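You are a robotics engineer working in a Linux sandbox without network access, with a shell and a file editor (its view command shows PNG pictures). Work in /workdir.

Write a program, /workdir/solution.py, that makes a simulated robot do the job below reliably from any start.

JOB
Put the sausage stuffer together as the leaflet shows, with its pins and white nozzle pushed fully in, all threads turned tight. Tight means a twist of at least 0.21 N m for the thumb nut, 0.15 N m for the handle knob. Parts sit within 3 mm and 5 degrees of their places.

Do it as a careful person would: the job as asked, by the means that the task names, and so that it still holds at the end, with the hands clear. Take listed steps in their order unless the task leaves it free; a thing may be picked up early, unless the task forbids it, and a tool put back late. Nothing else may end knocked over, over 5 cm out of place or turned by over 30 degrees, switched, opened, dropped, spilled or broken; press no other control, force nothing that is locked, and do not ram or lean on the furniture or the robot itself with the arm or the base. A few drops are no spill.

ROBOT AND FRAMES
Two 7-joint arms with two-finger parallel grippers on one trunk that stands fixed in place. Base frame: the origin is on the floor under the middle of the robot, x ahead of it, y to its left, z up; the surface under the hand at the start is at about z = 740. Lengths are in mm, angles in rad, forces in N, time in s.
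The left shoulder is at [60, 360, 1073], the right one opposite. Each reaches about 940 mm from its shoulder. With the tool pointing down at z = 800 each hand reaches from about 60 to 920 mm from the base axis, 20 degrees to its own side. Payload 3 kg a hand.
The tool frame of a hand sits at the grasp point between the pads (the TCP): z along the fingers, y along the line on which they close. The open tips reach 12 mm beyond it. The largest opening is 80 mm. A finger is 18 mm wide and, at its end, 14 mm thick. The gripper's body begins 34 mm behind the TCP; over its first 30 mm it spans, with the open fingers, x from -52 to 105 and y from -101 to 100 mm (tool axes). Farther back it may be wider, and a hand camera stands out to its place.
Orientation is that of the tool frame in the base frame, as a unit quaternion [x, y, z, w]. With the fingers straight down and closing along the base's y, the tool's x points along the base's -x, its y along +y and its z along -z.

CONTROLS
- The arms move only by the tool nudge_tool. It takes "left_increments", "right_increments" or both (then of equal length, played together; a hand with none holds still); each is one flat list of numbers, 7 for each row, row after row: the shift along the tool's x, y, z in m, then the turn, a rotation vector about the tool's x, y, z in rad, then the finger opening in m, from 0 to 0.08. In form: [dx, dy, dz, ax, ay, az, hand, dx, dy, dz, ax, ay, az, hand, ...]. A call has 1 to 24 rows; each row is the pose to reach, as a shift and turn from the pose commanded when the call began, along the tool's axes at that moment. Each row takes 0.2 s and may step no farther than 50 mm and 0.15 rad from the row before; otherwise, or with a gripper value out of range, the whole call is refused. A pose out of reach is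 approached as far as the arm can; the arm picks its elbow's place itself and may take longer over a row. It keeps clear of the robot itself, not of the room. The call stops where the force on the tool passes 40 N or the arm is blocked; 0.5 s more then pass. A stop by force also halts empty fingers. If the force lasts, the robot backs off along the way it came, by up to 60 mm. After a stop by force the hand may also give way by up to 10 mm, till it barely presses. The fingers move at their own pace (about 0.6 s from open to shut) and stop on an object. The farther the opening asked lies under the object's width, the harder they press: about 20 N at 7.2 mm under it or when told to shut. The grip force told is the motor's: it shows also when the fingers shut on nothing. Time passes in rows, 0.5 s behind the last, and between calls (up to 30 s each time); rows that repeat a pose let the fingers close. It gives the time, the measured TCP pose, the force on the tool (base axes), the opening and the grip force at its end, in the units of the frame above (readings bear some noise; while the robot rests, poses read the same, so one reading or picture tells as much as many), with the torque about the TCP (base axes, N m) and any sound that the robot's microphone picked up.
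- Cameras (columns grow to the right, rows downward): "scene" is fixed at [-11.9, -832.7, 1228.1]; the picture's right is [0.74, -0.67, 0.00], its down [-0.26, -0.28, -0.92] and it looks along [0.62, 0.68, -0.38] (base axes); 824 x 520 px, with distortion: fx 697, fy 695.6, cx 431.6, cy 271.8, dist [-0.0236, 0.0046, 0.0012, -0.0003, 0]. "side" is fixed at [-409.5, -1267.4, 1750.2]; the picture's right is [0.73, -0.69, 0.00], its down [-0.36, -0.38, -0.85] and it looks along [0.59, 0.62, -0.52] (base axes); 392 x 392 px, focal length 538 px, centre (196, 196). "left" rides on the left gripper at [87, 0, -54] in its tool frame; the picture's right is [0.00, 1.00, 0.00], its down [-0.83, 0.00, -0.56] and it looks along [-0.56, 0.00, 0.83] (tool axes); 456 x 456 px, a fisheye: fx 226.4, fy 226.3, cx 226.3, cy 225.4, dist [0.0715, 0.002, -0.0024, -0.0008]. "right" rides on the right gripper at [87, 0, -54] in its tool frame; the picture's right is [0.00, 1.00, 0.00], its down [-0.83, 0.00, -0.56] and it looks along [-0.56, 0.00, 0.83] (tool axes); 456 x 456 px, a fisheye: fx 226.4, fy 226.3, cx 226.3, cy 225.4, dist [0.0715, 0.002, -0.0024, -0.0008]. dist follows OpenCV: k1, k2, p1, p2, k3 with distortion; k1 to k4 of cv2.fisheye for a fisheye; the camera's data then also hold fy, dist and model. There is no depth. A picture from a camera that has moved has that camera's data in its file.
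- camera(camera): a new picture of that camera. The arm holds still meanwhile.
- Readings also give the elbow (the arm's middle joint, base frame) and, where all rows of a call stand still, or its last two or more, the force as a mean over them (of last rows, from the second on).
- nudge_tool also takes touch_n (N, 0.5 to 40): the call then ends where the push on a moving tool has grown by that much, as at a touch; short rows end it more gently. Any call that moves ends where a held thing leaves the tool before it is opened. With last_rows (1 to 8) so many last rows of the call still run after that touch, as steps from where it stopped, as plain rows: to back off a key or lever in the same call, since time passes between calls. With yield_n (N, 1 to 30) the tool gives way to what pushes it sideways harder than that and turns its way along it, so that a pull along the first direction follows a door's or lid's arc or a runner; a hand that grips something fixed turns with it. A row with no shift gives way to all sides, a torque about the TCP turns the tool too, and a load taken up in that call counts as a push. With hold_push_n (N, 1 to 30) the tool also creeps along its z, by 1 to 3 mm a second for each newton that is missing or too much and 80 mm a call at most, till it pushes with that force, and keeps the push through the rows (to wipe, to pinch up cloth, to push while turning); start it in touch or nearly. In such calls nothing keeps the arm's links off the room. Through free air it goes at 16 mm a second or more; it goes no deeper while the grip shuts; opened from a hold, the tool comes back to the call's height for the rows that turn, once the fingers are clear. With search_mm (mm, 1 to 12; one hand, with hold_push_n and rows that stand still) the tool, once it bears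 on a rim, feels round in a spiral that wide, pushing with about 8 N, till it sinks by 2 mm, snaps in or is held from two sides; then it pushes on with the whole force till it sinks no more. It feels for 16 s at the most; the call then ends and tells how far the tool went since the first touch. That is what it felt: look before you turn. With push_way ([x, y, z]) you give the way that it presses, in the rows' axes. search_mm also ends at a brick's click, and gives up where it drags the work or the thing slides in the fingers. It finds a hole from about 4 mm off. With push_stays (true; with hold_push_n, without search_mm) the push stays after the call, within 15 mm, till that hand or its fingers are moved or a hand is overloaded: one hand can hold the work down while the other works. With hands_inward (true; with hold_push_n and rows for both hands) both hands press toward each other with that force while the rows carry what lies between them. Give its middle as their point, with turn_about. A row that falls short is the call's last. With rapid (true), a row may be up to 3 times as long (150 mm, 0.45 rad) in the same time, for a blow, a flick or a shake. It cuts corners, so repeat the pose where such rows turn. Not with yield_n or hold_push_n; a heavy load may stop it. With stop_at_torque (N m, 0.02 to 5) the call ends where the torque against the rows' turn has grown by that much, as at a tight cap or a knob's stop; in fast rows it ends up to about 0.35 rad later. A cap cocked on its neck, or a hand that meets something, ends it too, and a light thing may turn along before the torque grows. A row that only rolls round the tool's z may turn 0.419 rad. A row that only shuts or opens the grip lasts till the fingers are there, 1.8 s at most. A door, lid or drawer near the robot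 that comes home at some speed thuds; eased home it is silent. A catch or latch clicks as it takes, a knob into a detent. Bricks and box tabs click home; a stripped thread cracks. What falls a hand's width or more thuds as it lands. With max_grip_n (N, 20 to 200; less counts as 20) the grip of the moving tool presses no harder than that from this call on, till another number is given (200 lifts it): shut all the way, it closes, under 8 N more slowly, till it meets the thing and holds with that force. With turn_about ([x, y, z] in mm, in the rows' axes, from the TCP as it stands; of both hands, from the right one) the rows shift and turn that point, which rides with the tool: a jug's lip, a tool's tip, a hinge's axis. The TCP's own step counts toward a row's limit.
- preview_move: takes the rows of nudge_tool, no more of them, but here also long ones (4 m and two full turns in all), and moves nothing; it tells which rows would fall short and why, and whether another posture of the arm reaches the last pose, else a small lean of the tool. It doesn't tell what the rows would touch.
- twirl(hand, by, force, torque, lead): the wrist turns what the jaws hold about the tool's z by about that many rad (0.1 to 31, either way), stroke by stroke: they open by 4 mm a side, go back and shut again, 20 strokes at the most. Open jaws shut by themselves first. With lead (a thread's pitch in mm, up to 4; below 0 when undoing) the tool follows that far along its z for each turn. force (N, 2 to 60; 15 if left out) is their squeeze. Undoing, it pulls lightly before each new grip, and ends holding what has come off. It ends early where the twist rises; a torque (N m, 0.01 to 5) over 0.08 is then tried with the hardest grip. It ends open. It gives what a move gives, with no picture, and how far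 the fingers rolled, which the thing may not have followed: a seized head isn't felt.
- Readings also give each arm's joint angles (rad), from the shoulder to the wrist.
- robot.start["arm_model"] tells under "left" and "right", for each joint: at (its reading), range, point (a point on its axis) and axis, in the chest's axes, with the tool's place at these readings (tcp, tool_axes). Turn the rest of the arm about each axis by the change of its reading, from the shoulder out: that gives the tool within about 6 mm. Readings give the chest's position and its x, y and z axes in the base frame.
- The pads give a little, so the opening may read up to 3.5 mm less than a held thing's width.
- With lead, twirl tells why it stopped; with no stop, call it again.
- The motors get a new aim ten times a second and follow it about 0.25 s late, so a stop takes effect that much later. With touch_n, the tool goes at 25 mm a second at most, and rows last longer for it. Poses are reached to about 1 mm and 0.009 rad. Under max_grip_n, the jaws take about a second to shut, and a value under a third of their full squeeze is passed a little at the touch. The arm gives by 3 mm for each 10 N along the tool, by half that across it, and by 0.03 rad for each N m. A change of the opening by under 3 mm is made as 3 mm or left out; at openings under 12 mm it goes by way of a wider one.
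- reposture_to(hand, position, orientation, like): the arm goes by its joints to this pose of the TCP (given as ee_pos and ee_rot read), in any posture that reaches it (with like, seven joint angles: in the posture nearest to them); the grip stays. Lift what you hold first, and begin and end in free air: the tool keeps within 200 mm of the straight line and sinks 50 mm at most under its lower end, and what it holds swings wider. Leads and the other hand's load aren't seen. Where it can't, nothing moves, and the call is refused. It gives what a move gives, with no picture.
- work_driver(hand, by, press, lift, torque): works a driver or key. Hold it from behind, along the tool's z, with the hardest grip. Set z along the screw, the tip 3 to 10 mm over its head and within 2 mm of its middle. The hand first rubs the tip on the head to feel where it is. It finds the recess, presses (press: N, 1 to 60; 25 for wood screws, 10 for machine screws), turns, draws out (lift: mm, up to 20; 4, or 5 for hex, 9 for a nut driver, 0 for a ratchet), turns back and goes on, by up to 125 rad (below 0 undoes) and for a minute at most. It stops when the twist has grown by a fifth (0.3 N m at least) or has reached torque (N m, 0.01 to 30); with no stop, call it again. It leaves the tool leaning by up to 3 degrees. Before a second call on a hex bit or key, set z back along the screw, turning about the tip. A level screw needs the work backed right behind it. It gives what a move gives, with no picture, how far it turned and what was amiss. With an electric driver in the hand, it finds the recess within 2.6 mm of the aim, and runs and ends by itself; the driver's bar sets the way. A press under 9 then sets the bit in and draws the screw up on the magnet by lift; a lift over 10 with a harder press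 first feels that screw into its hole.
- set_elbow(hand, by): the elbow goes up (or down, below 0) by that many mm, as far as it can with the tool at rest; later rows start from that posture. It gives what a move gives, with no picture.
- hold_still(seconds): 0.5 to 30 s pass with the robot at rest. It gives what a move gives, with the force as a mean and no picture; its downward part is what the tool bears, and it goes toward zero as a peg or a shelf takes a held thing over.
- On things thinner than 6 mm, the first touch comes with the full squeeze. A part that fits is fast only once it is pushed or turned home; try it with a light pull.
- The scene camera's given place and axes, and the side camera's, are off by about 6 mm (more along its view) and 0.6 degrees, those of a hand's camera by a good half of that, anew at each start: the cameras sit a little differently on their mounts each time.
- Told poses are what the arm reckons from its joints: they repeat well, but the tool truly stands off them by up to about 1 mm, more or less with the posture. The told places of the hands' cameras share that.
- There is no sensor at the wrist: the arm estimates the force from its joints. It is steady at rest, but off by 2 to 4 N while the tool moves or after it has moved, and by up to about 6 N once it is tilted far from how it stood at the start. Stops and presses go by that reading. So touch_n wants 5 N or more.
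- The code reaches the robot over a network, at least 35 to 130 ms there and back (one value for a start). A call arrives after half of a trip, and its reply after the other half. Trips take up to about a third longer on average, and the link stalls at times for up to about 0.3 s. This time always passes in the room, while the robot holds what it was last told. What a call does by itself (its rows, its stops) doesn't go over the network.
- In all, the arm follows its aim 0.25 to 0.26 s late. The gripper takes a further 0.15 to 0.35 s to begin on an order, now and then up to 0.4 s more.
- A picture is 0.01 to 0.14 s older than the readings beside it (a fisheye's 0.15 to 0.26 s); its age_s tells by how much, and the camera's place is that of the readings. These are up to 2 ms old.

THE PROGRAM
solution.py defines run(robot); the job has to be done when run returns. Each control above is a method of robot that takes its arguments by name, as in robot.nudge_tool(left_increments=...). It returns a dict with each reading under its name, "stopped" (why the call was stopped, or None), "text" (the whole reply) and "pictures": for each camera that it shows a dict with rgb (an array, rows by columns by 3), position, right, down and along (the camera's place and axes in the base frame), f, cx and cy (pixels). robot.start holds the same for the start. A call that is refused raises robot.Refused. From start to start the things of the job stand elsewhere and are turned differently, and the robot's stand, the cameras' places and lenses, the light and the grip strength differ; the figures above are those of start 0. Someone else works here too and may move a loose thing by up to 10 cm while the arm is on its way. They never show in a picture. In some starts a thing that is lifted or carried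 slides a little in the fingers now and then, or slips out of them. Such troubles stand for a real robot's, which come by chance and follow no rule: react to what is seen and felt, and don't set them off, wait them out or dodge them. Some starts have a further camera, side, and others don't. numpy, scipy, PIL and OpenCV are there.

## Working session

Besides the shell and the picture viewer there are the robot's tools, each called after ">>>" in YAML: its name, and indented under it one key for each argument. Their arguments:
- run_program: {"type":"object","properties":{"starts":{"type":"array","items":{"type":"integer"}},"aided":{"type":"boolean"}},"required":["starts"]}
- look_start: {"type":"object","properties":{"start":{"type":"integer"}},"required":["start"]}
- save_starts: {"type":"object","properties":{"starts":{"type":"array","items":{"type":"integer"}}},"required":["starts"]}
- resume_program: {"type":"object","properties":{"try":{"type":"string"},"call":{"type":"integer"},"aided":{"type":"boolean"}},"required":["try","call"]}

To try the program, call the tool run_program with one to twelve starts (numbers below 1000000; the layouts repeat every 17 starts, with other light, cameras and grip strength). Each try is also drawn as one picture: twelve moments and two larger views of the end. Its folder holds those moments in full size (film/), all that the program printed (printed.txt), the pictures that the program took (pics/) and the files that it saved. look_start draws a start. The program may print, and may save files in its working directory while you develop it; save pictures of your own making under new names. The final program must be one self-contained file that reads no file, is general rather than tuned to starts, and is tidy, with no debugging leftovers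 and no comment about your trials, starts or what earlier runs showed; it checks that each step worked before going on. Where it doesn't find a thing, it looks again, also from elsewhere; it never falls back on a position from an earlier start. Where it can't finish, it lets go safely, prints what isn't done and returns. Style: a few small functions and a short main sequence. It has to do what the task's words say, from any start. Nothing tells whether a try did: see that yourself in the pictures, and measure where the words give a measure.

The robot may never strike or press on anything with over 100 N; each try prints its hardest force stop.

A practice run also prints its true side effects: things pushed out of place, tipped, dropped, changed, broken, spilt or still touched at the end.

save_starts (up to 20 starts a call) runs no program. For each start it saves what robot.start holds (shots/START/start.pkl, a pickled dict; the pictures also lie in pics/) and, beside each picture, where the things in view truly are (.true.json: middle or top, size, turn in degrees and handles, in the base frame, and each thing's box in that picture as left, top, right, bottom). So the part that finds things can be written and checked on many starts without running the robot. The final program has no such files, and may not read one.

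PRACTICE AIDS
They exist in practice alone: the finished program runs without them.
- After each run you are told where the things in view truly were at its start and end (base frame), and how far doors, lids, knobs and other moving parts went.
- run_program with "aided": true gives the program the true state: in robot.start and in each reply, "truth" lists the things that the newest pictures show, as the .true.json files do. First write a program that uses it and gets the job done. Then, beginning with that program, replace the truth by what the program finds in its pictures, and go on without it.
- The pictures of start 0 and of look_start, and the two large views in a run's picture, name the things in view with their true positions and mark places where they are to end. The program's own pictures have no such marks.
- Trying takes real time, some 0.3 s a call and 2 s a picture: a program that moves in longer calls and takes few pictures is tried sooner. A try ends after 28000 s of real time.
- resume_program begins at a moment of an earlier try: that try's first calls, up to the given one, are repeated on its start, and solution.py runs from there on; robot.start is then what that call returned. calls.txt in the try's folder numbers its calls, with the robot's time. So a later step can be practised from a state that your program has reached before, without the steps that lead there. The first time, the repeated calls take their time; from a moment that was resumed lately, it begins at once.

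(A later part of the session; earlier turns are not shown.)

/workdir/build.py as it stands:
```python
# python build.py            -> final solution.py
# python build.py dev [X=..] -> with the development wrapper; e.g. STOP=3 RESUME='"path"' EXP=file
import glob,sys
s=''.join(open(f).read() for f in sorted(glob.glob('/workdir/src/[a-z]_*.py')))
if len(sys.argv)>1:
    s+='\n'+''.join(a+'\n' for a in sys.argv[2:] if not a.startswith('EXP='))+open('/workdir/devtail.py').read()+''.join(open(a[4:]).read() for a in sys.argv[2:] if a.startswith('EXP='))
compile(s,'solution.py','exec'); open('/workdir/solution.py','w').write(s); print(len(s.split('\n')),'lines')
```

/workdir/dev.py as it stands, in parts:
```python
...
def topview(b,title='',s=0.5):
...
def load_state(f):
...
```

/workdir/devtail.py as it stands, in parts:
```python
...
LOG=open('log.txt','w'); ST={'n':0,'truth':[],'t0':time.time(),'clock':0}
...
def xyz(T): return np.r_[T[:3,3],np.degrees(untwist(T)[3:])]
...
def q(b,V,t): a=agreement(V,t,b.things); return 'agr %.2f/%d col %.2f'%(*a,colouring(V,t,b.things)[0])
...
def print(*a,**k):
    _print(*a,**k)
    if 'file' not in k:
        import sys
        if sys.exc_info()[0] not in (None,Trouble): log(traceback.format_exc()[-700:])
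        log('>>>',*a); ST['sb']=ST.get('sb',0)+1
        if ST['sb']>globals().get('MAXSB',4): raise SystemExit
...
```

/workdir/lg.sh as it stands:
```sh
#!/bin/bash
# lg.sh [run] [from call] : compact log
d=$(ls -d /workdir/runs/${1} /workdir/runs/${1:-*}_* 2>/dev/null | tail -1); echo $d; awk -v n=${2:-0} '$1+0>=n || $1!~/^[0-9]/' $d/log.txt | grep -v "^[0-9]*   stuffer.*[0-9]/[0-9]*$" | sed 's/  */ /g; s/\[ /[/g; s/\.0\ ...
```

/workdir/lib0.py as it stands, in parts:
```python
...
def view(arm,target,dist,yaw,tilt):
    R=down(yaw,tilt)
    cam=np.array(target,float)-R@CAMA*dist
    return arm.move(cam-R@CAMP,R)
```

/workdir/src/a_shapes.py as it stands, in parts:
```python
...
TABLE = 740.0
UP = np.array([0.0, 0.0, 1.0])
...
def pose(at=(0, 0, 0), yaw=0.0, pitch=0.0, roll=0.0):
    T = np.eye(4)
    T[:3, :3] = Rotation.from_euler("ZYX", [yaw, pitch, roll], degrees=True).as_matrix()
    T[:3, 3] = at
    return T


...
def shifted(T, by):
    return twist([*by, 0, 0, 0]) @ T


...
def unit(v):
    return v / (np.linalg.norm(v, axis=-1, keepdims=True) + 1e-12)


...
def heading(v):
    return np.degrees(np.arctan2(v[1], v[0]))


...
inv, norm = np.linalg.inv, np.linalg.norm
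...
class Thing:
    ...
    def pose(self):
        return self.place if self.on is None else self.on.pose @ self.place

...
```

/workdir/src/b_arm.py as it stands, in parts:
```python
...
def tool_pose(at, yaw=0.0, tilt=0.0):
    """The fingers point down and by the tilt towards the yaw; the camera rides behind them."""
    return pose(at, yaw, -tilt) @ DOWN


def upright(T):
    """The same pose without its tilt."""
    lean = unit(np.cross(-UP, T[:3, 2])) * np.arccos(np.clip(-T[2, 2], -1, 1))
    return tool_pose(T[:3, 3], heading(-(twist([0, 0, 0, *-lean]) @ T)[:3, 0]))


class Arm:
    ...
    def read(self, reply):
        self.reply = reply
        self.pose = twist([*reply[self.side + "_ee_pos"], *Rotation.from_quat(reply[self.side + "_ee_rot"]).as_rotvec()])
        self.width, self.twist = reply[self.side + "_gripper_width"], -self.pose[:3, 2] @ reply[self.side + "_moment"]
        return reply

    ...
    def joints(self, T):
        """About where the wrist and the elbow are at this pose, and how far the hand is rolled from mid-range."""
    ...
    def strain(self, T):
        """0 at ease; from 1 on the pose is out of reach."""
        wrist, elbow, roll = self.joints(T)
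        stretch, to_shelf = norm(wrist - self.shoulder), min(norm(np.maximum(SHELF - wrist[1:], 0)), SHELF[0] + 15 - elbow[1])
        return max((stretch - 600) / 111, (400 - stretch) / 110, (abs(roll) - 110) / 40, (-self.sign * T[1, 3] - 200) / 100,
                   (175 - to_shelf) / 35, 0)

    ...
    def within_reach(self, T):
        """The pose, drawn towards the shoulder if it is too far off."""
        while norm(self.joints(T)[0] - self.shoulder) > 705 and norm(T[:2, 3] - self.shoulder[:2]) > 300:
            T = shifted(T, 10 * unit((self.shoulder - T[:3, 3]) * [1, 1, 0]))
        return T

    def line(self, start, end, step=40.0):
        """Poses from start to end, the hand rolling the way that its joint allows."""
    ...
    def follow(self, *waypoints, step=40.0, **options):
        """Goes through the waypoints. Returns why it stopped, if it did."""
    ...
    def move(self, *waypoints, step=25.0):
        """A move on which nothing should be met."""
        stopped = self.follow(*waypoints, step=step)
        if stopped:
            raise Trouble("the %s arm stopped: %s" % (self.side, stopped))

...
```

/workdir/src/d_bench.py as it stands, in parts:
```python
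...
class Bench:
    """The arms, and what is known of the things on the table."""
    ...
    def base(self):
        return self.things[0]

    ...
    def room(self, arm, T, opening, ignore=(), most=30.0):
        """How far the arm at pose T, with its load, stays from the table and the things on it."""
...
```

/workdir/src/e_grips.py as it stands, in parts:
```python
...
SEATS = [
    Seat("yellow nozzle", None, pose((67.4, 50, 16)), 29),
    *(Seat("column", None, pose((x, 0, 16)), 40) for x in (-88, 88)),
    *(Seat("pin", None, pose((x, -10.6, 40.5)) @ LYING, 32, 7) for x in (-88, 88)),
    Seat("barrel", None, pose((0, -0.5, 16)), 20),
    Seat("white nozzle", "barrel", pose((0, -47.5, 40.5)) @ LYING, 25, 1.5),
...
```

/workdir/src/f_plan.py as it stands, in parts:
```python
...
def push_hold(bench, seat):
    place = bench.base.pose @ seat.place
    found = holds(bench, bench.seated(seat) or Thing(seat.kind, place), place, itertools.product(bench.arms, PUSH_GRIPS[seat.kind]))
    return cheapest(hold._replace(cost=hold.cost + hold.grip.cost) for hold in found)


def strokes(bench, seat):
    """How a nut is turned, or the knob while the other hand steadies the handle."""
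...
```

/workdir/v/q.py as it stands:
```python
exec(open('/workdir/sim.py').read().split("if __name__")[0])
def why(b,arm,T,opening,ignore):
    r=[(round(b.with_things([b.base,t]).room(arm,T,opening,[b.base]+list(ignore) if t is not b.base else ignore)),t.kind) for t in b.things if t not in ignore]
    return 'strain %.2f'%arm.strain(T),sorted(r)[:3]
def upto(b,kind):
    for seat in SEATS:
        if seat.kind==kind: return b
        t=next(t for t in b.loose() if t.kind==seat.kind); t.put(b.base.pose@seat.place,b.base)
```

```bash
cd /workdir && export OMP_NUM_THREADS=1 && for k in 1 3 4 5 6 7 9 10 12 14 15; do echo "== $k"; grep -E "stuffer.* pin |TRUE pin|go home|feel left" runs/055_start$k/log.txt | awk '/stuffer.* pin /{on=1} /TRUE/{print; c=0} on&&/stuffer/{print} on&&/feel/&&c<2{print; c++} /go home/{print}' | sed 's/  */ /g; s/stuffer \[[^]]*\] agr [0-9./]* //; s/ y-*[0-9]* t/ t/g; s/ col.*//; s/ F \[/ [/' | cut -c1-130 | head -22; done
```

```text
== 1
== 3
353 pin [ 0.5 -1.5 3.7 0.2 0.2 0.6] agr 0.67/103
353 TRUE pin [-87.1 -17.0 39.0] t2 z30.0;
356 pin [ 0.8 -1.0 5.7 0.1 -0.3 0.1] agr 0.80/102
356 TRUE pin [-87.1 -17.0 39.0] t2 z30.0;
358 feel left -0.5 free [ 1.5 -1.2 0.6]
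360 feel left 6.5 touch [ 0.2 -1.2 -0.5]
365 pin [ 0.3 -0.7 4.0 0.2 -0.2 -0.6] agr 0.73/102
365 TRUE pin [-88.0 -14.9 40.0] t2 z31.0;
367 feel left -0.8 free [ 0.5 -0.8 0.8]
369 feel left 4.6 touch [ 0.4 0.6 -0.4]
374 pin [ 0.5 -0.4 3.0 0.4 -0.2 -0.3] agr 0.72/102
374 TRUE pin [-87.8 -11.9 40.0] t2 z31.0;
376 feel left -0.1 free [ 0.9 -1.3 0.3]
378 feel left 6.2 touch [ 0.8 -1.4 0.6]
380 >>> Setback: the pin does not go home
412 pin [-0.3 -0.7 1.8 0.4 0.3 0.2] agr 0.78/102
412 TRUE pin [-87.8 -11.9 40.0] t2 z31.0;
414 feel left -1.2 free [0.7 0.1 0.0]
416 feel left 5.1 touch [0.2 0.3 0.1]
421 pin [-0.6 -0.5 2.5 0.5 0.3 0.2] agr 0.79/102
421 TRUE pin [-87.8 -11.9 40.0] t2 z31.0;
423 feel left -0.8 free [ 0.2 -1.1 -0.1]
== 4
567 pin [ 0.4 -2.1 4.4 0.2 -0.1 -0.5] agr 0.54/104
567 TRUE pin [-87.2 -17.5 39.0] t2 z30.0;
574 pin [ 0.3 -1.4 5.4 0.4 -0.0 -0.2] agr 0.69/104
574 TRUE pin [-87.2 -17.5 39.0] t2 z30.0;
576 feel left -0.5 free [-1.2 0.6 1.1]
578 feel left 3.6 touch [-2.4 1.3 0.4]
583 pin [ 0.6 -0.6 2.1 0.6 -0.4 -0.1] agr 0.85/103
583 TRUE pin [-87.2 -11.4 40.0] t2 z31.0;
585 feel left 0.0 free [-0.3 0.6 2.6]
587 feel left 4.8 touch [0.2 0.3 1.0]
592 pin [ 0.3 -0.5 2.3 0.3 -0.3 0.1] agr 0.79/103
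592 TRUE pin [-87.2 -11.4 40.0] t2 z31.0;
594 feel left 0.1 free [ 1.7 -0.8 1.1]
596 feel left 5.5 touch [-0.6 1.2 1.5]
598 >>> Setback: the pin does not go home
== 5
392 pin [-0.1 -1.0 3.3 0.5 -0.1 -0.6] agr 0.78/103
392 TRUE pin [-88.3 -15.3 40.0] t2 z30.0;
395 pin [-0.1 -1.8 2.7 0.7 0.0 0.0] agr 0.87/102
395 TRUE pin [-88.3 -15.3 40.0] t2 z30.0;
397 feel left 0.1 free [ 0.0 -2.0 -0.2]
399 feel left 0.7 free [ 0.2 -3.3 -0.4]
404 pin [-0.4 -1.3 -0.6 0.3 -0.2 0.3] agr 0.80/102
404 TRUE pin [-88.8 -10.3 40.0] t2 z31.0;
448 feel left -0.1 free [-0.8 -0.2 -0.4]
455 feel left 2.1 touch [ 0.0 -1.4 -0.7]
484 pin [ 0.2 -1.5 4.6 0.1 0.0 0.3] agr 0.77/103
484 TRUE pin [ 88.0 -18.9 39.0] t2 z30.0; pin [-88.8 -10.3 40.0] t2 z31.0;
487 pin [ 0.2 -1.4 6.6 0.6 0.0 0.7] agr 0.78/102
487 TRUE pin [ 88.0 -18.9 39.0] t2 z30.0; pin [-88.8 -10.3 40.0] t2 z31.0;
489 feel left -0.9 free [-0.2 0.9 -0.5]
491 feel left 2.7 touch [ 0.1 0.6 -1.0]
496 pin [-0.0 -0.9 0.1 0.4 0.1 0.2] agr 0.77/102
496 TRUE pin [ 88.3 -11.8 40.0] t2 z31.0; pin [-88.8 -10.3 40.0] t2 z31.0;
== 6
209 pin [ 0.0 -0.9 4.3 -0.1 0.3 0.3] agr 0.85/103
209 TRUE pin [-86.9 -14.0 40.0] t2 z31.0;
212 pin [ 0.5 -1.3 2.5 0.4 0.1 -0.0] agr 0.83/102
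212 TRUE pin [-86.9 -14.0 40.0] t2 z31.0;
214 feel left 0.4 free [ 0.3 -0.5 0.9]
216 feel left 3.2 touch [-0.2 0.8 0.6]
221 pin [ 0.3 -1.4 -1.4 -0.5 0.5 -0.7] agr 0.67/103
221 TRUE pin [-87.7 -10.9 40.0] t2 z31.0;
230 feel left -0.4 free [ 0.0 -0.3 2.0]
246 feel left 0.1 free [-1.3 -0.7 1.5]
250 pin [-0.2 -1.3 3.7 0.3 -0.1 -0.8] agr 0.83/104
250 TRUE pin [ 88.4 -16.2 40.0] t2 z30.0; pin [-87.7 -10.9 40.0] t2 z31.0;
253 pin [-0.2 -1.6 2.9 0.4 -0.1 -0.7] agr 0.75/101
253 TRUE pin [ 88.4 -16.2 40.0] t2 z30.0; pin [-87.7 -10.9 40.0] t2 z31.0;
255 feel left 0.6 free [ 0.7 -0.7 1.1]
257 feel left 2.3 touch [-0.1 1.0 0.9]
262 pin [-0.0 -1.3 -1.2 0.7 0.1 0.4] agr 0.71/102
262 TRUE pin [ 87.6 -12.1 40.0] t2 z31.0; pin [-87.7 -10.9 40.0] t2 z31.0;
271 feel left -1.6 free [-0.1 -0.4 2.1]
287 feel left 3.6 touch [-0.3 0.9 -2.6]
== 7
276 pin [ 0.8 -1.1 4.9 0.2 0.0 -0.1] agr 0.33/104
276 TRUE pin [-82.7 -47.0 24.0] t0 z16.0;
== 9
== 10
452 pin [-0.8 -1.9 8.4 0.3 -0.2 0.3] agr 0.40/104
452 TRUE pin [-88.1 -22.3 39.0] t4 z29.0;
455 pin [-0.5 -3.6 9.0 0.5 0.2 0.4] agr 0.71/101
455 TRUE pin [-88.1 -22.3 39.0] t4 z29.0;
457 feel left -0.5 free [-0.8 -1.0 2.8]
459 feel left 9.1 touch [-0.5 0.6 1.7]
464 pin [-0.6 -2.7 6.1 0.7 -0.5 -0.5] agr 0.68/102
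464 TRUE pin [-89.0 -19.2 39.0] t3 z30.0;
466 feel left 0.1 free [ 0.7 -0.1 1.7]
468 feel left 2.2 touch [ 1.0 -0.5 1.2]
473 pin [-0.3 -1.5 -0.5 0.7 -0.5 -0.4] agr 0.74/102
473 TRUE pin [-88.5 -11.5 40.0] t2 z31.0;
482 feel left 0.4 free [-0.7 0.1 0.1]
489 feel left 2.6 touch [ 0.4 -0.2 1.4]
526 pin [-0.4 -2.4 2.9 0.0 -0.2 0.5] agr 0.56/103
526 TRUE pin [ 87.0 -14.9 40.0] t2 z30.0; pin [-88.5 -11.5 40.0] t2 z31.0;
529 pin [-0.6 -3.1 1.3 0.2 0.1 1.1] agr 0.57/102
529 TRUE pin [ 87.0 -14.9 40.0] t2 z30.0; pin [-88.5 -11.5 40.0] t2 z31.0;
531 feel left -0.5 free [-0.4 -0.1 1.8]
533 feel left 0.8 free [3.6 2.5 2.5]
538 pin [-1.3 -1.0 1.5 0.6 0.2 1.0] agr 0.76/102
538 TRUE pin [ 87.5 -12.1 40.0] t2 z31.0; pin [-88.5 -11.5 40.0] t2 z31.0;
== 12
188 pin [ 0.2 -1.5 2.6 0.2 0.2 0.2] agr 0.68/103
188 TRUE pin [-87.8 -17.5 39.0] t2 z30.0;
191 pin [ 0.1 -1.9 4.3 0.6 0.2 -0.1] agr 0.82/101
191 TRUE pin [-87.8 -17.5 39.0] t2 z30.0;
193 feel left -0.7 free [-1.1 1.3 -0.8]
195 feel left 3.7 touch [ 0.2 1.0 -1.2]
200 pin [-0.2 -1.6 1.6 0.7 0.1 -0.2] agr 0.78/101
200 TRUE pin [-87.8 -13.5 40.0] t2 z31.0;
202 feel left 0.2 free [ 0.0 -0.4 0.2]
204 feel left 3.4 touch [ 0.2 -0.1 -0.2]
209 pin [-0.0 -1.2 -0.0 0.5 0.3 0.1] agr 0.75/102
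209 TRUE pin [-87.9 -11.5 40.0] t2 z31.0;
218 feel left -0.3 free [-0.4 1.1 0.0]
225 feel left 2.7 touch [ 0.5 -0.6 2.9]
254 pin [-0.0 -1.3 2.3 0.2 0.1 -0.5] agr 0.70/103
254 TRUE pin [ 88.2 -16.5 39.0] t2 z30.0; pin [-87.9 -11.5 40.0] t2 z31.0;
257 pin [ 0.0 -1.5 3.8 0.7 0.4 -0.2] agr 0.75/102
257 TRUE pin [ 88.2 -16.5 39.0] t2 z30.0; pin [-87.9 -11.5 40.0] t2 z31.0;
259 feel left -0.2 free [-0.6 0.4 0.0]
261 feel left 2.1 touch [-1.3 -0.6 -1.0]
266 pin [-0.1 -1.7 0.1 0.5 0.4 0.6] agr 0.65/102
266 TRUE pin [ 88.1 -11.5 40.0] t2 z31.0; pin [-87.9 -11.5 40.0] t2 z31.0;
== 14
267 pin [-0.1 -1.3 4.8 0.5 0.0 -0.2] agr 0.77/103
267 TRUE pin [-88.6 -18.3 39.0] t2 z30.0;
274 pin [-0.0 -2.2 5.5 0.3 -0.1 -0.0] agr 0.71/102
274 TRUE pin [-88.6 -18.3 39.0] t2 z30.0;
276 feel left -0.4 free [-1.5 2.0 0.9]
278 feel left 2.6 touch [-2.1 -0.7 -0.6]
283 pin [ 0.7 -0.7 1.7 0.4 -0.1 -0.6] agr 0.73/101
283 TRUE pin [-88.0 -11.4 40.0] t2 z31.0;
285 feel left 0.0 free [-0.7 2.3 -0.8]
287 feel left 4.9 touch [-0.6 1.1 -1.1]
292 pin [ 0.6 -0.6 1.4 0.3 0.1 0.1] agr 0.70/101
292 TRUE pin [-88.0 -11.4 40.0] t2 z31.0;
294 feel left 0.9 free [-0.2 1.7 0.6]
296 feel left 3.9 touch [-1.1 1.4 -0.6]
298 >>> Setback: the pin does not go home
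331 pin [ 0.3 -1.5 -1.9 0.0 -0.0 -0.4] agr 0.69/105
331 TRUE pin [-87.0 -11.4 40.0] t2 z31.0;
352 feel left 0.7 free [-1.0 0.9 1.1]
360 feel left 1.9 touch [-0.4 -0.7 1.8]
456 pin [-0.2 -1.6 2.7 0.3 -0.1 -0.3] agr 0.76/103
456 TRUE pin [ 88.1 -17.7 39.0] t178 z30.0; pin [-87.0 -11.4 40.0] t2 z31.0;
462 pin [-0.1 -2.2 4.0 0.3 -0.1 -0.3] agr 0.63/102
== 15
177 pin [-0.1 -1.0 4.3 0.4 -0.2 0.0] agr 0.78/103
177 TRUE pin [-87.1 -14.9 40.0] t2 z30.0;
182 pin [ 0.2 -1.9 3.9 0.1 -0.0 -0.4] agr 0.70/149
182 TRUE pin [-87.1 -14.9 40.0] t2 z30.0;
184 feel left -0.1 free [ 2.9 -0.6 2.4]
186 feel left 2.9 touch [ 4.3 -0.9 2.2]
191 pin [-0.0 -1.0 0.3 0.6 -0.3 -0.7] agr 0.73/101
191 TRUE pin [-87.9 -12.0 40.0] t2 z31.0;
201 feel left 0.3 free [ 3.3 1.8 -0.1]
216 feel left -0.0 free [-0.4 1.3 -1.9]
220 pin [-0.3 -1.3 3.3 0.1 0.0 -0.0] agr 0.80/103
220 TRUE pin [-87.9 -12.0 40.0] t2 z31.0; pin [ 88.7 -14.4 40.0] t2 z31.0;
223 pin [-0.1 -1.3 3.0 0.8 0.2 -0.6] agr 0.81/105
223 TRUE pin [-87.9 -12.0 40.0] t2 z31.0; pin [ 88.7 -14.4 40.0] t2 z31.0;
225 feel left -0.7 free [ 1.4 3.2 -0.6]
227 feel left 3.5 touch [ 1.2 1.7 -2.3]
232 pin [-0.2 -1.5 -2.5 0.1 0.0 -0.2] agr 0.66/103
232 TRUE pin [-87.9 -12.0 40.0] t2 z31.0; pin [ 88.9 -11.2 40.0] t2 z31.0;
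241 feel left -0.6 free [ 1.3 0.9 -0.4]
257 feel left 24.8 touch [ 1.7 3.2 -2.2]
```

```bash
cd /workdir && export OMP_NUM_THREADS=1 && ./lg.sh 055_start4 590 150 30; ./lg.sh 055_start6 725 150 50; tail -12 runs/055_start6/calls.txt | cut -c1-200
```

```text
/workdir/runs/055_start4
592 stuffer [0.3 -0.2 0 -0] 0.64/1729 pin [0.3 -0.5 2.3 0.3 -0.3 0.1] 0.79/103 col 0.44
592 TRUE pin [-87.2 -11.4 40] y0 t2 z31.0;
594 feel left 0.1 free F [1.7 -0.8 1.1]
596 feel left 5.5 touch F [-0.6 1.2 1.5]
598 >>> Setback: the pin does not go home
599 >>> Setback: no free way for the left arm
600 >>> Setback: no free way for the left arm
600 EXIT
600 END t 731/1066 cpu 122 mem 214
/workdir/runs/055_start6
725 locate knob [-0.8 -0.8 0 0] 0.52/109 col 0.84 e [-1 2 0] t0
727 feel left 0.5 free F [-0.9 1.2 1.3]
729 take True width 27.9
732 held [-0.3 -0.5 -0.8 0 -0 0] 0.50/157 col 0.65 e [-2 1 -0] t1
732 stuffer [-0 0.3 -0.3 -0.1] 0.64/1435 plunger [-1.3 -0.9 -0.4 0 0 -0] 0.76/24 col 0.00
735 held [-0.3 -0.5 -0.6 0 -0 0] 0.49/158 col 0.67 e [-1 1 0] t1
735 stuffer [0 -0.1 0.1 0.2] 0.61/1695 plunger [-1.3 -0.9 -0.4 0 0 -0] 0.55/26 col 0.00
738 held [-0 -0.5 -0.7 0 -0 0] 0.51/157 col 0.68 e [-2 1 -0] t1
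738 stuffer [-0.1 0.1 0.2 -0.1] 0.64/1528 plunger [-1.1 -0.6 -0.4 0 0 -0] 0.69/26 col 0.00
741 held [-0.2 -0.5 -0.6 0 -0 0] 0.48/157 col 0.67 e [-1 1 0] t1
741 stuffer [0 -0.3 -0.1 -0] 0.61/1632 plunger [-0.5 -0.7 -0.4 0 0 -0] 0.69/16 col 0.00
745 feel left 9 touch F [0.1 0.3 1.4]
747 held [-0.6 -0.6 -0.2 0 -0 0] 0.55/139 col 0.68 e [-1 1 0] t1
747 stuffer [0.2 0.4 -0.1 -0] 0.61/1685 plunger [-0.6 -0.5 -0.4 0 0 -0] 0.80/8 col 0.00
752 feel left 7.6 touch F [-1 2 2.1]
757 feel left 8.7 touch F [0.4 -0.3 1.6]
759 held [-0.2 -0.4 -0.6 -0 -0 0] 0.50/158 col 0.69 e [-1 1 0] t0
759 stuffer [-0.3 -0.4 -0.1 -0] 0.62/1691 plunger [-0.5 -0.7 -0.4 0 0 -0] 0.72/8 col 0.00
764 feel left 3.3 touch F [-1.3 1.2 3.4]
769 stuffer [0.3 -0.4 0.4 0.2] 0.54/2016 knob [-1.2 0.4 6.8 -0 -0 0] 0.51/110 col 0.75
769 TRUE knob [1.4 1.9 245] y-140 t0 z233.0;
770 >>> Setback: no free way for the left arm
795 SURVEY done t 1558/2268 [0.4 0.3 -4 -0.2 -0.4 0] [3.6 3 -6.2 0.1 -0.2 0.5]
795 STEP 13 knob
795 >>> Setback: no free way for the left arm
821 SURVEY done t 1596/2302 [0.4 0.3 -4.2 -0.2 -0.4 -0] [3.3 2.8 -6.5 0.1 -0.2 0.5]
821 STEP 13 knob
821 >>> Setback: no free way for the left arm
847 SURVEY done t 1632/2335 [0.2 0.2 -3.7 -0.2 -0.3 0] [3.5 3.1 -6.3 0.1 -0.2 0.4]
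847 STEP 13 knob
847 >>> Setback: no free way for the left arm
847 EXIT
847 END t 1632/2335 cpu 176 mem 214
836 1619.4 s nudge_tool
837 1620.6 s hold_still
838 1620.7 s camera
839 1623.4 s nudge_tool
840 1624.6 s hold_still
841 1624.7 s camera
842 1627.2 s nudge_tool
843 1628.4 s hold_still
844 1628.5 s camera
845 1630.4 s nudge_tool
846 1631.6 s hold_still
847 1631.7 s camera
```

```bash
cd /workdir && export OMP_NUM_THREADS=1 && cat > v/r.py <<'E'
exec(open('/workdir/v/q.py').read())
def dbg(b,arm,goal):
    ends=(arm.pose,goal); rooms=[b.room(arm,T,arm.opening)-2 for T in ends]; print('rooms',rooms,'strain',[arm.strain(T) for T in ends],[xyz(T) for T in ends])
    for height in range(int(TABLE+300),1300,80):
        way=[shifted(T,UP*max(height-T[2,3],0)) for T in ends]; span=way[1][:3,3]-way[0][:3,3]
        if norm(span)>250: way[1:1]=upright(shifted(way[0],.2*span)),upright(shifted(way[1],-.2*span))
        way=[*(arm.within_reach(T) for T in way),goal]
        poses=[T for a,c in zip((arm.pose,*way),way) for T in arm.line(a,c,25)]
        print(height,' '.join('%.2f/%d'%(arm.strain(T),b.room(arm,T,arm.opening)) for T in poses))
b=load_state('/workdir/runs/055_start6/s795.pkl'); p=strokes(b,SEATS[13]); print(p.arm.side,p.sweep,p.cost,xyz(b.base.pose))
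p.arm.pose=p.arm.home; p.arm.opening=44; dbg(b,p.arm,shifted(p.tool,45*UP)); print(p.arm.joints(p.tool),p.arm.joints(shifted(p.tool,45*UP)))
b=load_state('/workdir/runs/055_start4/m592.pkl'); a=b.view.arm; h=push_hold(b,SEATS[3]); a.pose=shifted(h.tool,25*UP)@pose(-40*UP); a.opening=42; dbg(b,a,a.home)
cv2.imwrite('/workdir/v/a.jpg',topview(b))
E
python v/r.py
```

```text
left 90 9.40586120000745 [714.33 -75.85 740.54  -0.17   0.05 -86.38]
rooms [28.0, np.float64(23.201458232849937)] strain [np.float64(0.5123241741571117), np.float64(1.0687877901378426)] [array([ 680.,  330., 1250.,    0.,  180.,    0.]), array([ 714.93,  -75.5 , 1032.54,  -63.56, -168.3 ,    0.19])]
1040 0.51/30 0.48/30 0.45/30 0.43/30 0.42/30 0.41/30 0.42/30 0.42/30 0.44/30 0.47/30 0.50/30 0.54/30 0.59/30 0.64/30 0.70/30 0.77/30 0.80/30 0.83/30 0.87/30 0.91/30 1.07/25
1120 0.51/30 0.50/30 0.49/30 0.49/30 0.50/30 0.50/30 0.52/30 0.53/30 0.56/30 0.59/30 0.62/30 0.67/30 0.71/30 0.77/30 0.83/30 0.89/30 0.88/30 0.87/30 0.87/30 0.90/30 0.94/30 0.98/30 1.02/30 1.07/25
1200 0.51/30 0.52/30 0.54/30 0.55/30 0.58/30 0.59/30 0.60/30 0.62/30 0.64/30 0.67/30 0.71/30 0.75/30 0.80/30 0.85/30 0.91/30 0.91/30 0.92/30 0.93/30 0.93/30 0.93/30 0.93/30 0.95/30 0.97/30 0.99/30 1.03/30 1.07/25
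1280 0.59/30 0.67/30 0.70/30 0.72/30 0.75/30 0.79/30 0.77/30 0.77/30 0.76/30 0.77/30 0.78/30 0.79/30 0.81/30 0.84/30 0.87/30 0.89/30 0.91/30 0.93/30 0.91/30 0.89/30 0.87/30 0.87/30 0.87/30 0.88/30 0.89/30 0.91/30 0.94/30 0.98/30 1.02/30 1.07/25
(array([ 642.15,  -26.5 , 1194.65]), array([ 314.89,  191.  , 1188.02]), np.float64(37.229482151706264)) (array([ 642.15,  -26.49, 1239.65]), array([ 319.95,  187.52, 1170.11]), np.float64(37.23765502739025))
rooms [28.0, 28.0] strain [np.float64(0.5330631933115829), np.float64(0.5123241741571117)] [array([627.76,  56.78, 843.2 ,  98.83, 115.75, -29.32]), array([ 680.,  330., 1250.,    0.,  180.,    0.])]
1040 0.63/30 0.73/30 0.83/30 0.92/30 1.01/30 1.08/30 1.15/30 1.22/30 0.56/30 0.00/30 0.00/30 0.00/30 0.00/30 0.00/30 0.00/30 0.00/30 0.00/30 0.00/30 0.00/30 0.02/30 0.06/30 0.10/30 0.15/30 0.20/30 0.26/30 0.34/30 0.42/30 0.51/30 0.51/30
1120 0.63/30 0.72/30 0.81/30 0.90/30 0.98/30 1.06/30 1.13/30 1.19/30 1.24/30 1.28/30 1.31/30 1.32/30 0.66/30 0.00/30 0.00/30 0.00/30 0.09/30 0.09/30 0.10/30 0.11/30 0.12/30 0.14/30 0.16/30 0.18/30 0.21/30 0.24/30 0.27/30 0.30/30 0.34/30 0.39/30 0.45/30 0.51/30 0.51/30
1200 0.63/30 0.73/30 0.82/30 0.91/30 0.99/30 1.07/30 1.14/30 1.20/30 1.25/30 1.29/30 1.31/30 1.32/30 1.32/30 1.29/30 1.25/30 0.59/30 0.00/30 0.13/30 0.26/30 0.38/30 0.37/30 0.36/30 0.35/30 0.35/30 0.35/30 0.35/30 0.36/30 0.37/30 0.38/30 0.39/30 0.40/30 0.42/30 0.45/30 0.48/30 0.51/30 0.51/30
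1280 0.63/30 0.73/30 0.82/30 0.91/30 1.00/30 1.08/30 1.15/30 1.21/30 1.26/30 1.29/30 1.32/30 1.32/30 1.31/30 1.28/30 1.23/30 1.16/30 1.06/30 0.93/30 0.27/30 0.37/30 0.50/30 0.63/30 0.74/30 0.72/30 0.70/30 0.68/30 0.67/30 0.66/30 0.65/30 0.64/30 0.63/30 0.63/30 0.63/30 0.63/30 0.64/30 0.65/30 0.66/30 0.67/30 0.59/30 0.51/30
```

```bash
cd /workdir && export OMP_NUM_THREADS=1 && grep -hE "drag base|locate base|40 N|Setback" runs/055_start{2,12,1,3,7,10,14}/log.txt | sed 's/  */ /g' | cut -c1-330 | head -60; ls runs/055_start2 runs/055_start2/film | tr '\n' ' ' | cut -c1-1500
```

```text
29 PLAN drag base right [-30 90] cost 0
33 locate base [ 1.2 -2.0 0.0 0.0] agr 0.79/1456 col 0.71 true-est [-1.0 -1.0 0.0] yaw 125.0 tilt 0
38 >>> Setback: the right arm stopped: stopped in row 6 (right hand): the force on the tool passed its limit at 41 N (the readings are from after the stop); the commanded pose is now the measured one
67 PLAN drag base right [-60 60] cost 0
72 locate base [ 1.2 -1.7 0.0 0.0] agr 0.81/1452 col 0.72 true-est [-1.0 -1.0 0.0] yaw 125.0 tilt 0
77 !! nudge_tool right joints allow a turn about the tool's z of: [3.665, -3.491] | stops so far: 2, the hardest at 41 N | stopped in row 6 (right hand): the force on the tool passed its limit at 40 N (the readings are from after the stop); the commanded pose is now the measur
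77 >>> Setback: the right arm stopped: stopped in row 6 (right hand): the force on the tool passed its limit at 40 N (the readings are from after the stop); the commanded pose is now the measured one
105 PLAN drag base right [-30 60] cost 0
110 locate base [ 1.4 -1.7 0.0 0.1] agr 0.80/1450 col 0.73 true-est [-1.0 -1.0 0.0] yaw 125.0 tilt 0
115 !! nudge_tool right joints allow a turn about the tool's z of: [3.491, -3.491] | stops so far: 3, the hardest at 41 N | stopped in row 5 (right hand): the force on the tool passed its limit at 40 N (the readings are from after the stop); the commanded pose is now the measur
115 >>> Setback: the right arm stopped: stopped in row 5 (right hand): the force on the tool passed its limit at 40 N (the readings are from after the stop); the commanded pose is now the measured one
197 !! nudge_tool left joints allow a turn about the tool's z of: [4.538, -2.618] | stops so far: 4, the hardest at 41 N | stopped in row 3 (left hand): the force on the tool passed its limit at 40 N (the readings are from after the stop); the commanded pose is now the measured
199 PLAN drag base right [-60 30] cost 0
204 locate base [ 1.4 -2.0 0.0 0.0] agr 0.79/1453 col 0.71 true-est [-1.0 -2.0 0.0] yaw 125.0 tilt 0
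209 !! nudge_tool right joints allow a turn about the tool's z of: [3.665, -3.491] | stops so far: 5, the hardest at 41 N | stopped in row 7 (right hand): the force on the tool passed its limit at 40 N (the readings are from after the stop); the commanded pose is now the measur
209 >>> Setback: the right arm stopped: stopped in row 7 (right hand): the force on the tool passed its limit at 40 N (the readings are from after the stop); the commanded pose is now the measured one
238 PLAN drag base right [ 0 30] cost 0
243 locate base [ 0.9 -1.4 0.0 0.0] agr 0.78/1427 col 0.69 true-est [-0.0 -1.0 0.0] yaw 126.0 tilt 0
248 !! nudge_tool right joints allow a turn about the tool's z of: [3.491, -3.491] | stops so far: 6, the hardest at 41 N | stopped in row 4 (right hand): the force on the tool passed its limit at 40 N (the readings are from after the stop); the commanded pose is now the measur
248 >>> Setback: the right arm stopped: stopped in row 4 (right hand): the force on the tool passed its limit at 40 N (the readings are from after the stop); the commanded pose is now the measured one
29 PLAN drag base right [ 0 -30] cost 0
33 locate base [ 0.2 1.3 0.0 -0.1] agr 0.79/1430 col 0.79 true-est [-1.0 1.0 0.0] yaw -90.0 tilt 0
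38 !! nudge_tool right joints allow a turn about the tool's z of: [3.316, -3.316] | stops so far: 1, the hardest at 40 N | stopped in row 4 (right hand): the force on the tool passed its limit at 40 N (the readings are from after the stop); the commanded pose is now the measur
38 >>> Setback: the right arm stopped: stopped in row 4 (right hand): the force on the tool passed its limit at 40 N (the readings are from after the stop); the commanded pose is now the measured one
599 >>> Setback: the handle is no longer where it was
629 >>> Setback: the handle is no longer where it was
659 >>> Setback: the handle is no longer where it was
689 >>> Setback: the handle is no longer where it was
48 PLAN drag base right [-30 0] cost 0
52 locate base [-1.0 1.8 0.0 -0.1] agr 0.73/1417 col 0.78 true-est [-1.0 0.0 0.0] yaw -88.0 tilt 0
199 !! nudge_tool left joints allow a turn about the tool's z of: [3.142, -3.142] | stops so far: 1, the hardest at 40 N | stopped in row 2 (left hand): the force on the tool passed its limit at 40 N (the readings are from after the stop); the commanded pose is now the measured
240 >>> Setback: the column is no longer where it was
273 >>> Setback: the column is no longer where it was
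306 >>> Setback: the column is no longer where it was
339 >>> Setback: the column is no longer where it was
372 >>> Setback: the column is no longer where it was
46 >>> Setback: the left arm stopped: stopped in row 5 (left hand): the held thing left the tool; the commanded pose is now the measured one
85 >>> Setback: the pin is no longer where it was
121 >>> Setback: the pin is no longer where it was
169 PLAN drag base right [-30 0] cost 0
172 locate base [-0.1 -2.2 0.0 0.0] agr 0.78/1453 col 0.69 true-est [ 1.0 -2.0 0.0] yaw -175.0 tilt 0
380 >>> Setback: the pin does not go home
436 >>> Setback: the pin does not go home
66 PLAN drag base right [-120 0] cost 0
70 locate base [ 1.7 -1.0 0.0 -0.1] agr 0.78/1452 col 0.67 true-est [ 0.0 -1.0 0.0] yaw 106.0 tilt 0
276 >>> Setback: the pin is not in its place
357 >>> Setback: cannot find the pin
437 >>> Setback: cannot find the pin
515 >>> Setback: cannot find the pin
594 >>> Setback: cannot find the pin
27 PLAN drag base right [-60 0] cost 0
32 locate base [-1.0 -0.1 0.0 -0.1] agr 0.79/1313 col 0.64 true-est [1.0 2.0 0.0] yaw 56.0 tilt 0
193 >>> Setback: the yellow nozzle does not go in
360 >>> Setback: the barrel is no longer where it was
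583 >>> Setback: the white nozzle is no longer where it was
616 >>> Setback: the white nozzle is no longer where it was
649 >>> Setback: the white nozzle is no longer where it was
46 PLAN drag base right [-30 0] cost 0
50 locate base [0.7 0.4 0.0 0.0] agr 0.80/1428 col 0.66 true-est [-0.0 1.0 0.0] yaw 5.0 tilt 0
191 >>> Setback: the barrel is no longer where it was
runs/055_start2: calls.txt film film.png h157.pkl h178.pkl h195.pkl l110.pkl l147.pkl l150.pkl l166.pkl l170.pkl l185.pkl l188.pkl l204.pkl l243.pkl l33.pkl l72.pkl log.txt o0033_locbase.jpg o0072_locbase.jpg o0110_locbase.jpg o0147_locbar.jpg o0150_locbar.jpg o0157_heldbar.jpg o0166_locpin.jpg o0170_locpin.jpg o0178_heldpin.jpg o0185_locnut.jpg o0188_locnut.jpg o0195_heldnut.jpg o0204_locbase.jpg o0243_locbase.jpg pics printed.txt s105.pkl s144.pkl s238.pkl s29.pkl s67.pkl solution.py views105.pkl views144.pkl views238.pkl views29.pkl views67.pkl wood.pkl  runs/055_start2/film: 00_0s.png 01_18s.png 02_67s.png 03_85s.png 04_108s.png 05_131s.png 06_163s.png 07_194s.png 08_248s.png 09_296s.png 10_371s.png 11_433s.png 
```

```bash
cd /workdir && sed -n 30,40p runs/055_start2/calls.txt && cat > v/e2.py <<'E'
def experiment(R):
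    b=Bench(R); a=b.arms[0]; a.opening=0; way=unit(np.array([-30.,90,0])); T=a.pose.copy()
    print(xyz(T),a.width,file=LOG)
    for k in range(1,13):
        s=a.follow(shifted(T,3*k*way),step=3); print(k,s and s[:40],(a.pose-T)[:3,3],np.array(a.reply['right_force']),np.array(a.reply['right_moment'])*100,file=LOG)
    for step in (2,4,6):
        T=shifted(a.pose,0*UP); s=a.follow(shifted(T,20*way),step=step); print(step,s and s[:40],(a.pose-T)[:3,3],np.array(a.reply['right_force']),file=LOG)
    LOG.flush()
E
python build.py dev EXP=v/e2.py
```

```text
30 67.4 s nudge_tool
31 72.5 s nudge_tool
32 73.7 s hold_still
33 73.7 s camera
34 75.7 s nudge_tool
35 77.2 s nudge_tool
36 79.8 s nudge_tool
37 81.0 s nudge_tool
38 82.6 s nudge_tool
39 84.1 s nudge_tool
40 85.1 s nudge_tool
1695 lines
```

>>> resume_program:
  try: "055_start2"
  call: 37
  aided: true

```text
start 2: the program ran to its end; ended at 98 s after 15 calls; force stops 2, the hardest at 40 N; side effects: stuff base is still touched; picture: runs/056_start2/film.png
truly, at the start (base frame, mm): stuffer base middle [626.0, -168.0, 768.0], turned 125.0 degrees; column middle [715.0, 171.0, 834.0], turned -126.0 degrees; lock pin middle [436.0, -143.0, 748.0], turned 122.0 degrees; column middle [683.0, 126.0, 834.0], turned -126.0 degrees; lock pin middle [444.0, -287.0, 748.0], turned -96.0 degrees; stuffer barrel middle [468.0, -535.0, 797.0], turned 155.0 degrees; wide nozzle middle [631.0, 173.0, 770.0], turned -108.0 degrees; plunger middle [645.0, -419.0, 850.0], turned -77.0 degrees; barrel cover middle [430.0, -363.0, 754.0], turned -90.0 degrees; cross bar middle [454.0, 139.0, 746.0], turned -76.0 degrees; plunger handle middle [374.0, 102.0, 748.0], turned -99.0 degrees; narrow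 nozzle middle [652.0, 83.0, 827.0], turned -126.0 degrees; thumb nut middle [394.0, -16.0, 751.0], turned 4.0 degrees; thumb nut middle [376.0, -245.0, 751.0], turned 106.0 degrees; handle knob middle [631.0, -605.0, 752.0], turned 139.0 degrees; leaflet middle [892.0, -233.0, 873.0], turned -92.0 degrees
truly, at the end (base frame, mm): stuffer base middle [607.0, -108.0, 768.0], turned 125.0 degrees; column middle [715.0, 171.0, 834.0], turned -126.0 degrees; lock pin middle [436.0, -143.0, 748.0], turned 122.0 degrees; column middle [683.0, 126.0, 834.0], turned -126.0 degrees; lock pin middle [444.0, -287.0, 748.0], turned -96.0 degrees; stuffer barrel middle [468.0, -535.0, 797.0], turned 155.0 degrees; wide nozzle middle [631.0, 173.0, 770.0], turned -108.0 degrees; plunger middle [645.0, -419.0, 850.0], turned -77.0 degrees; barrel cover middle [430.0, -363.0, 754.0], turned -90.0 degrees; cross bar middle [454.0, 139.0, 746.0], turned -76.0 degrees; plunger handle middle [374.0, 102.0, 748.0], turned -99.0 degrees; narrow nozzle middle [652.0, 83.0, 827.0], turned -126.0 degrees; thumb nut middle [394.0, -16.0, 751.0], turned 4.0 degrees; thumb nut middle [376.0, -245.0, 751.0], turned 106.0 degrees; handle knob middle [631.0, -605.0, 752.0], turned 139.0 degrees; parts holder middle [656.0, 152.0, 767.0], turned -126.0 degrees
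```

```bash
cd /workdir && cat runs/056_start2/log.txt | cut -c1-200
```

```text
[ 616.5 -146.0  769.2  -94.2  153.2    0.0] 0.0
1 None [-1.3  2.7 -0.3] [0.8 0.9 0.4] [-15.0  -7.0 -10.0]
2 None [-0.9  3.1 -0.2] [ 2.6 -4.1  0.3] [-18.0 -14.0  -7.0]
3 None [-0.9  3.1 -0.1] [  5.0 -13.1  -1.0] [-22.0 -19.0  -6.0]
4 None [-2.6  9.0  1.1] [  6.9 -19.5   1.2] [-41.0  -4.0  -4.0]
5 None [-4.9 13.9  1.5] [  4.4 -20.6   6.2] [-22.0  -8.0  -6.0]
6 None [-5.1 15.9  1.5] [  3.4 -24.0   8.7] [-23.0   5.0  -4.0]
7 None [-5.9 19.6  1.3] [  4.2 -23.4  10.4] [-13.0   0.0   6.0]
8 None [-6.7 21.5  1.0] [  6.7 -26.3  16.2] [-31.0   1.0   6.0]
9 None [-8.2 26.6  0.6] [  7.9 -24.4  11.7] [-12.0  -5.0  -4.0]
10 None [-8.2 26.6  0.6] [ 12.6 -27.2  11.7] [-17.0  13.0  -8.0]
11    !! nudge_tool right joints allow a turn about the tool's z of: [3.316, -3.665] | stops so far: 1, the hardest at 40 N | stopped in row 2 (right hand): the force on the tool passed its limit at 4
11 stopped in row 2 (right hand): the force [-9.5 32.4  0.2] [ 6.5 -2.1 -2.7] [-29.0 -13.0 -28.0]
12 None [-10.5  32.5  -0.4] [ 3.8 -3.8  1.1] [-11.0  -4.0  -6.0]
2 None [-4.6 10.2  1.1] [  5.7 -20.3   4.7]
14    !! nudge_tool right joints allow a turn about the tool's z of: [3.316, -3.665] | stops so far: 2, the hardest at 40 N | stopped in row 5 (right hand): the force on the tool passed its limit at 4
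4 stopped in row 5 (right hand): the force [-2.4 11.4  0.0] [-0.1  1.5  0.9]
6 None [-2.6  8.6  0.9] [  2.3 -16.1   4.4]
15 END t 98/52 cpu 1 mem 88
```

```bash
cd /workdir && cat > v/e2.py <<'E'
def experiment(R):
    b=Bench(R); a=b.arms[0]; a.opening=0; way=unit(np.array([-30.,90,0])); centre=np.array([626-3.3,-168-2.3,769.3])
    for name,yaw,rise,step,sg in (('x side',0,0,6,1),('x side',180,0,6,-1),('y side',90,0,6,1),('y side',90,0,6,-1),('x rise',0,3,6,1),('x rise',180,3,6,-1),('diag rise',45,3,6,1)):
        w=sg*way; a.move(shifted(a.pose,20*UP))
        tr=[u for u in R.camera(camera='right').get('truth',[]) if u['name']=='stuffer base']
        P=pose((*tr[0]['centre'][:2],740),tr[0]['yaw'])@pose((0,4,0))
        T=min((tool_pose(P[:3,3]+24*w+UP*29.5,heading(w)+yaw+k) for k in (0,180)),key=a.effort)
        a.move(shifted(T,20*UP)); a.move(T,step=5); F=[]
        for k in range(1,4):
            s=a.follow(shifted(T,(7+20*k)*w+rise*UP),step=step); F.append(str(np.r_[(a.pose-T)[:3,3]@w,(a.pose-T)[2,3],a.reply['right_force']@w,a.reply['right_force'][2]])+(' STOP' if s else ''))
        print(name,yaw,tr[0]['centre'],tr[0]['yaw'],*F,file=LOG); a.move(shifted(a.pose,-5*w))
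    LOG.flush()
E
python build.py dev EXP=v/e2.py
```

```text
1699 lines
```

>>> resume_program:
  try: "055_start2"
  call: 37
  aided: true

```text
start 2: the program ran to its end; ended at 151 s after 56 calls; force stops 6, the hardest at 40 N; side effects: stuff base is still touched; picture: runs/057_start2/film.png
truly, at the start (base frame, mm): stuffer base middle [626.0, -168.0, 768.0], turned 125.0 degrees; column middle [715.0, 171.0, 834.0], turned -126.0 degrees; lock pin middle [436.0, -143.0, 748.0], turned 122.0 degrees; column middle [683.0, 126.0, 834.0], turned -126.0 degrees; lock pin middle [444.0, -287.0, 748.0], turned -96.0 degrees; stuffer barrel middle [468.0, -535.0, 797.0], turned 155.0 degrees; wide nozzle middle [631.0, 173.0, 770.0], turned -108.0 degrees; plunger middle [645.0, -419.0, 850.0], turned -77.0 degrees; barrel cover middle [430.0, -363.0, 754.0], turned -90.0 degrees; cross bar middle [454.0, 139.0, 746.0], turned -76.0 degrees; plunger handle middle [374.0, 102.0, 748.0], turned -99.0 degrees; narrow nozzle middle [652.0, 83.0, 827.0], turned -126.0 degrees; thumb nut middle [394.0, -16.0, 751.0], turned 4.0 degrees; thumb nut middle [376.0, -245.0, 751.0], turned 106.0 degrees; handle knob middle [631.0, -605.0, 752.0], turned 139.0 degrees; leaflet middle [892.0, -233.0, 873.0], turned -92.0 degrees
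truly, at the end (base frame, mm): stuffer base middle [613.0, -126.0, 768.0], turned 129.0 degrees; column middle [715.0, 171.0, 834.0], turned -126.0 degrees; lock pin middle [436.0, -143.0, 748.0], turned 122.0 degrees; column middle [683.0, 126.0, 834.0], turned -126.0 degrees; lock pin middle [444.0, -287.0, 748.0], turned -96.0 degrees; stuffer barrel middle [468.0, -535.0, 797.0], turned 155.0 degrees; wide nozzle middle [631.0, 173.0, 770.0], turned -108.0 degrees; plunger middle [645.0, -419.0, 850.0], turned -77.0 degrees; barrel cover middle [430.0, -363.0, 754.0], turned -90.0 degrees; cross bar middle [454.0, 139.0, 746.0], turned -76.0 degrees; plunger handle middle [374.0, 102.0, 748.0], turned -99.0 degrees; narrow nozzle middle [652.0, 83.0, 827.0], turned -126.0 degrees; thumb nut middle [394.0, -16.0, 751.0], turned 4.0 degrees; thumb nut middle [376.0, -245.0, 751.0], turned 106.0 degrees; handle knob middle [631.0, -605.0, 752.0], turned 139.0 degrees; parts holder middle [656.0, 152.0, 767.0], turned -126.0 degrees
```

```bash
cd /workdir && grep -v '!!' runs/057_start2/log.txt | cut -c1-250
```

```text
x side 0 [626.0, -168.0, 768.0] 125.0 [ 16.0   1.4 -17.9  -0.8] [32.6  2.5  1.1  0.1] STOP [44.6  3.3 -0.3 -0.4] STOP
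x side 180 [616.0, -133.0, 768.0] 126.0 [ 16.1   0.8 -20.8  -0.4] [36.8  1.4 -0.5  0.1] STOP [ 54.3   2.2 -24.0  10.1]
y side 90 [629.0, -178.0, 768.0] 127.0 [ 15.9   1.0 -18.6   0.6] [27.8  1.2  0.5 -0.3] STOP [42.5  1.7  0.8 -0.1] STOP
y side 90 [617.0, -141.0, 768.0] 126.0 [ 15.7   1.0 -18.8   4.1] [32.0  0.4 -0.9  0.5] STOP [ 51.7   1.5 -26.8  10.1]
x rise 0 [632.0, -188.0, 768.0] 126.0 [ 17.7   3.4 -17.9   3.3] [ 44.9   5.5 -21.3   6.4] [ 68.3   5.7 -19.9  11.7]
x rise 180 [616.0, -132.0, 768.0] 128.0 [ 16.8   3.2 -19.4   0.1] [ 47.5   5.5 -18.5   6.2] [ 65.9   6.8 -21.5  12.3]
diag rise 45 [632.0, -184.0, 768.0] 128.0 [ 15.3   2.9 -21.3   3.0] [ 46.6   5.4 -20.1   7.2] [ 67.3   6.2 -20.9  12.5]
56 END t 151/65 cpu 1 mem 88
```

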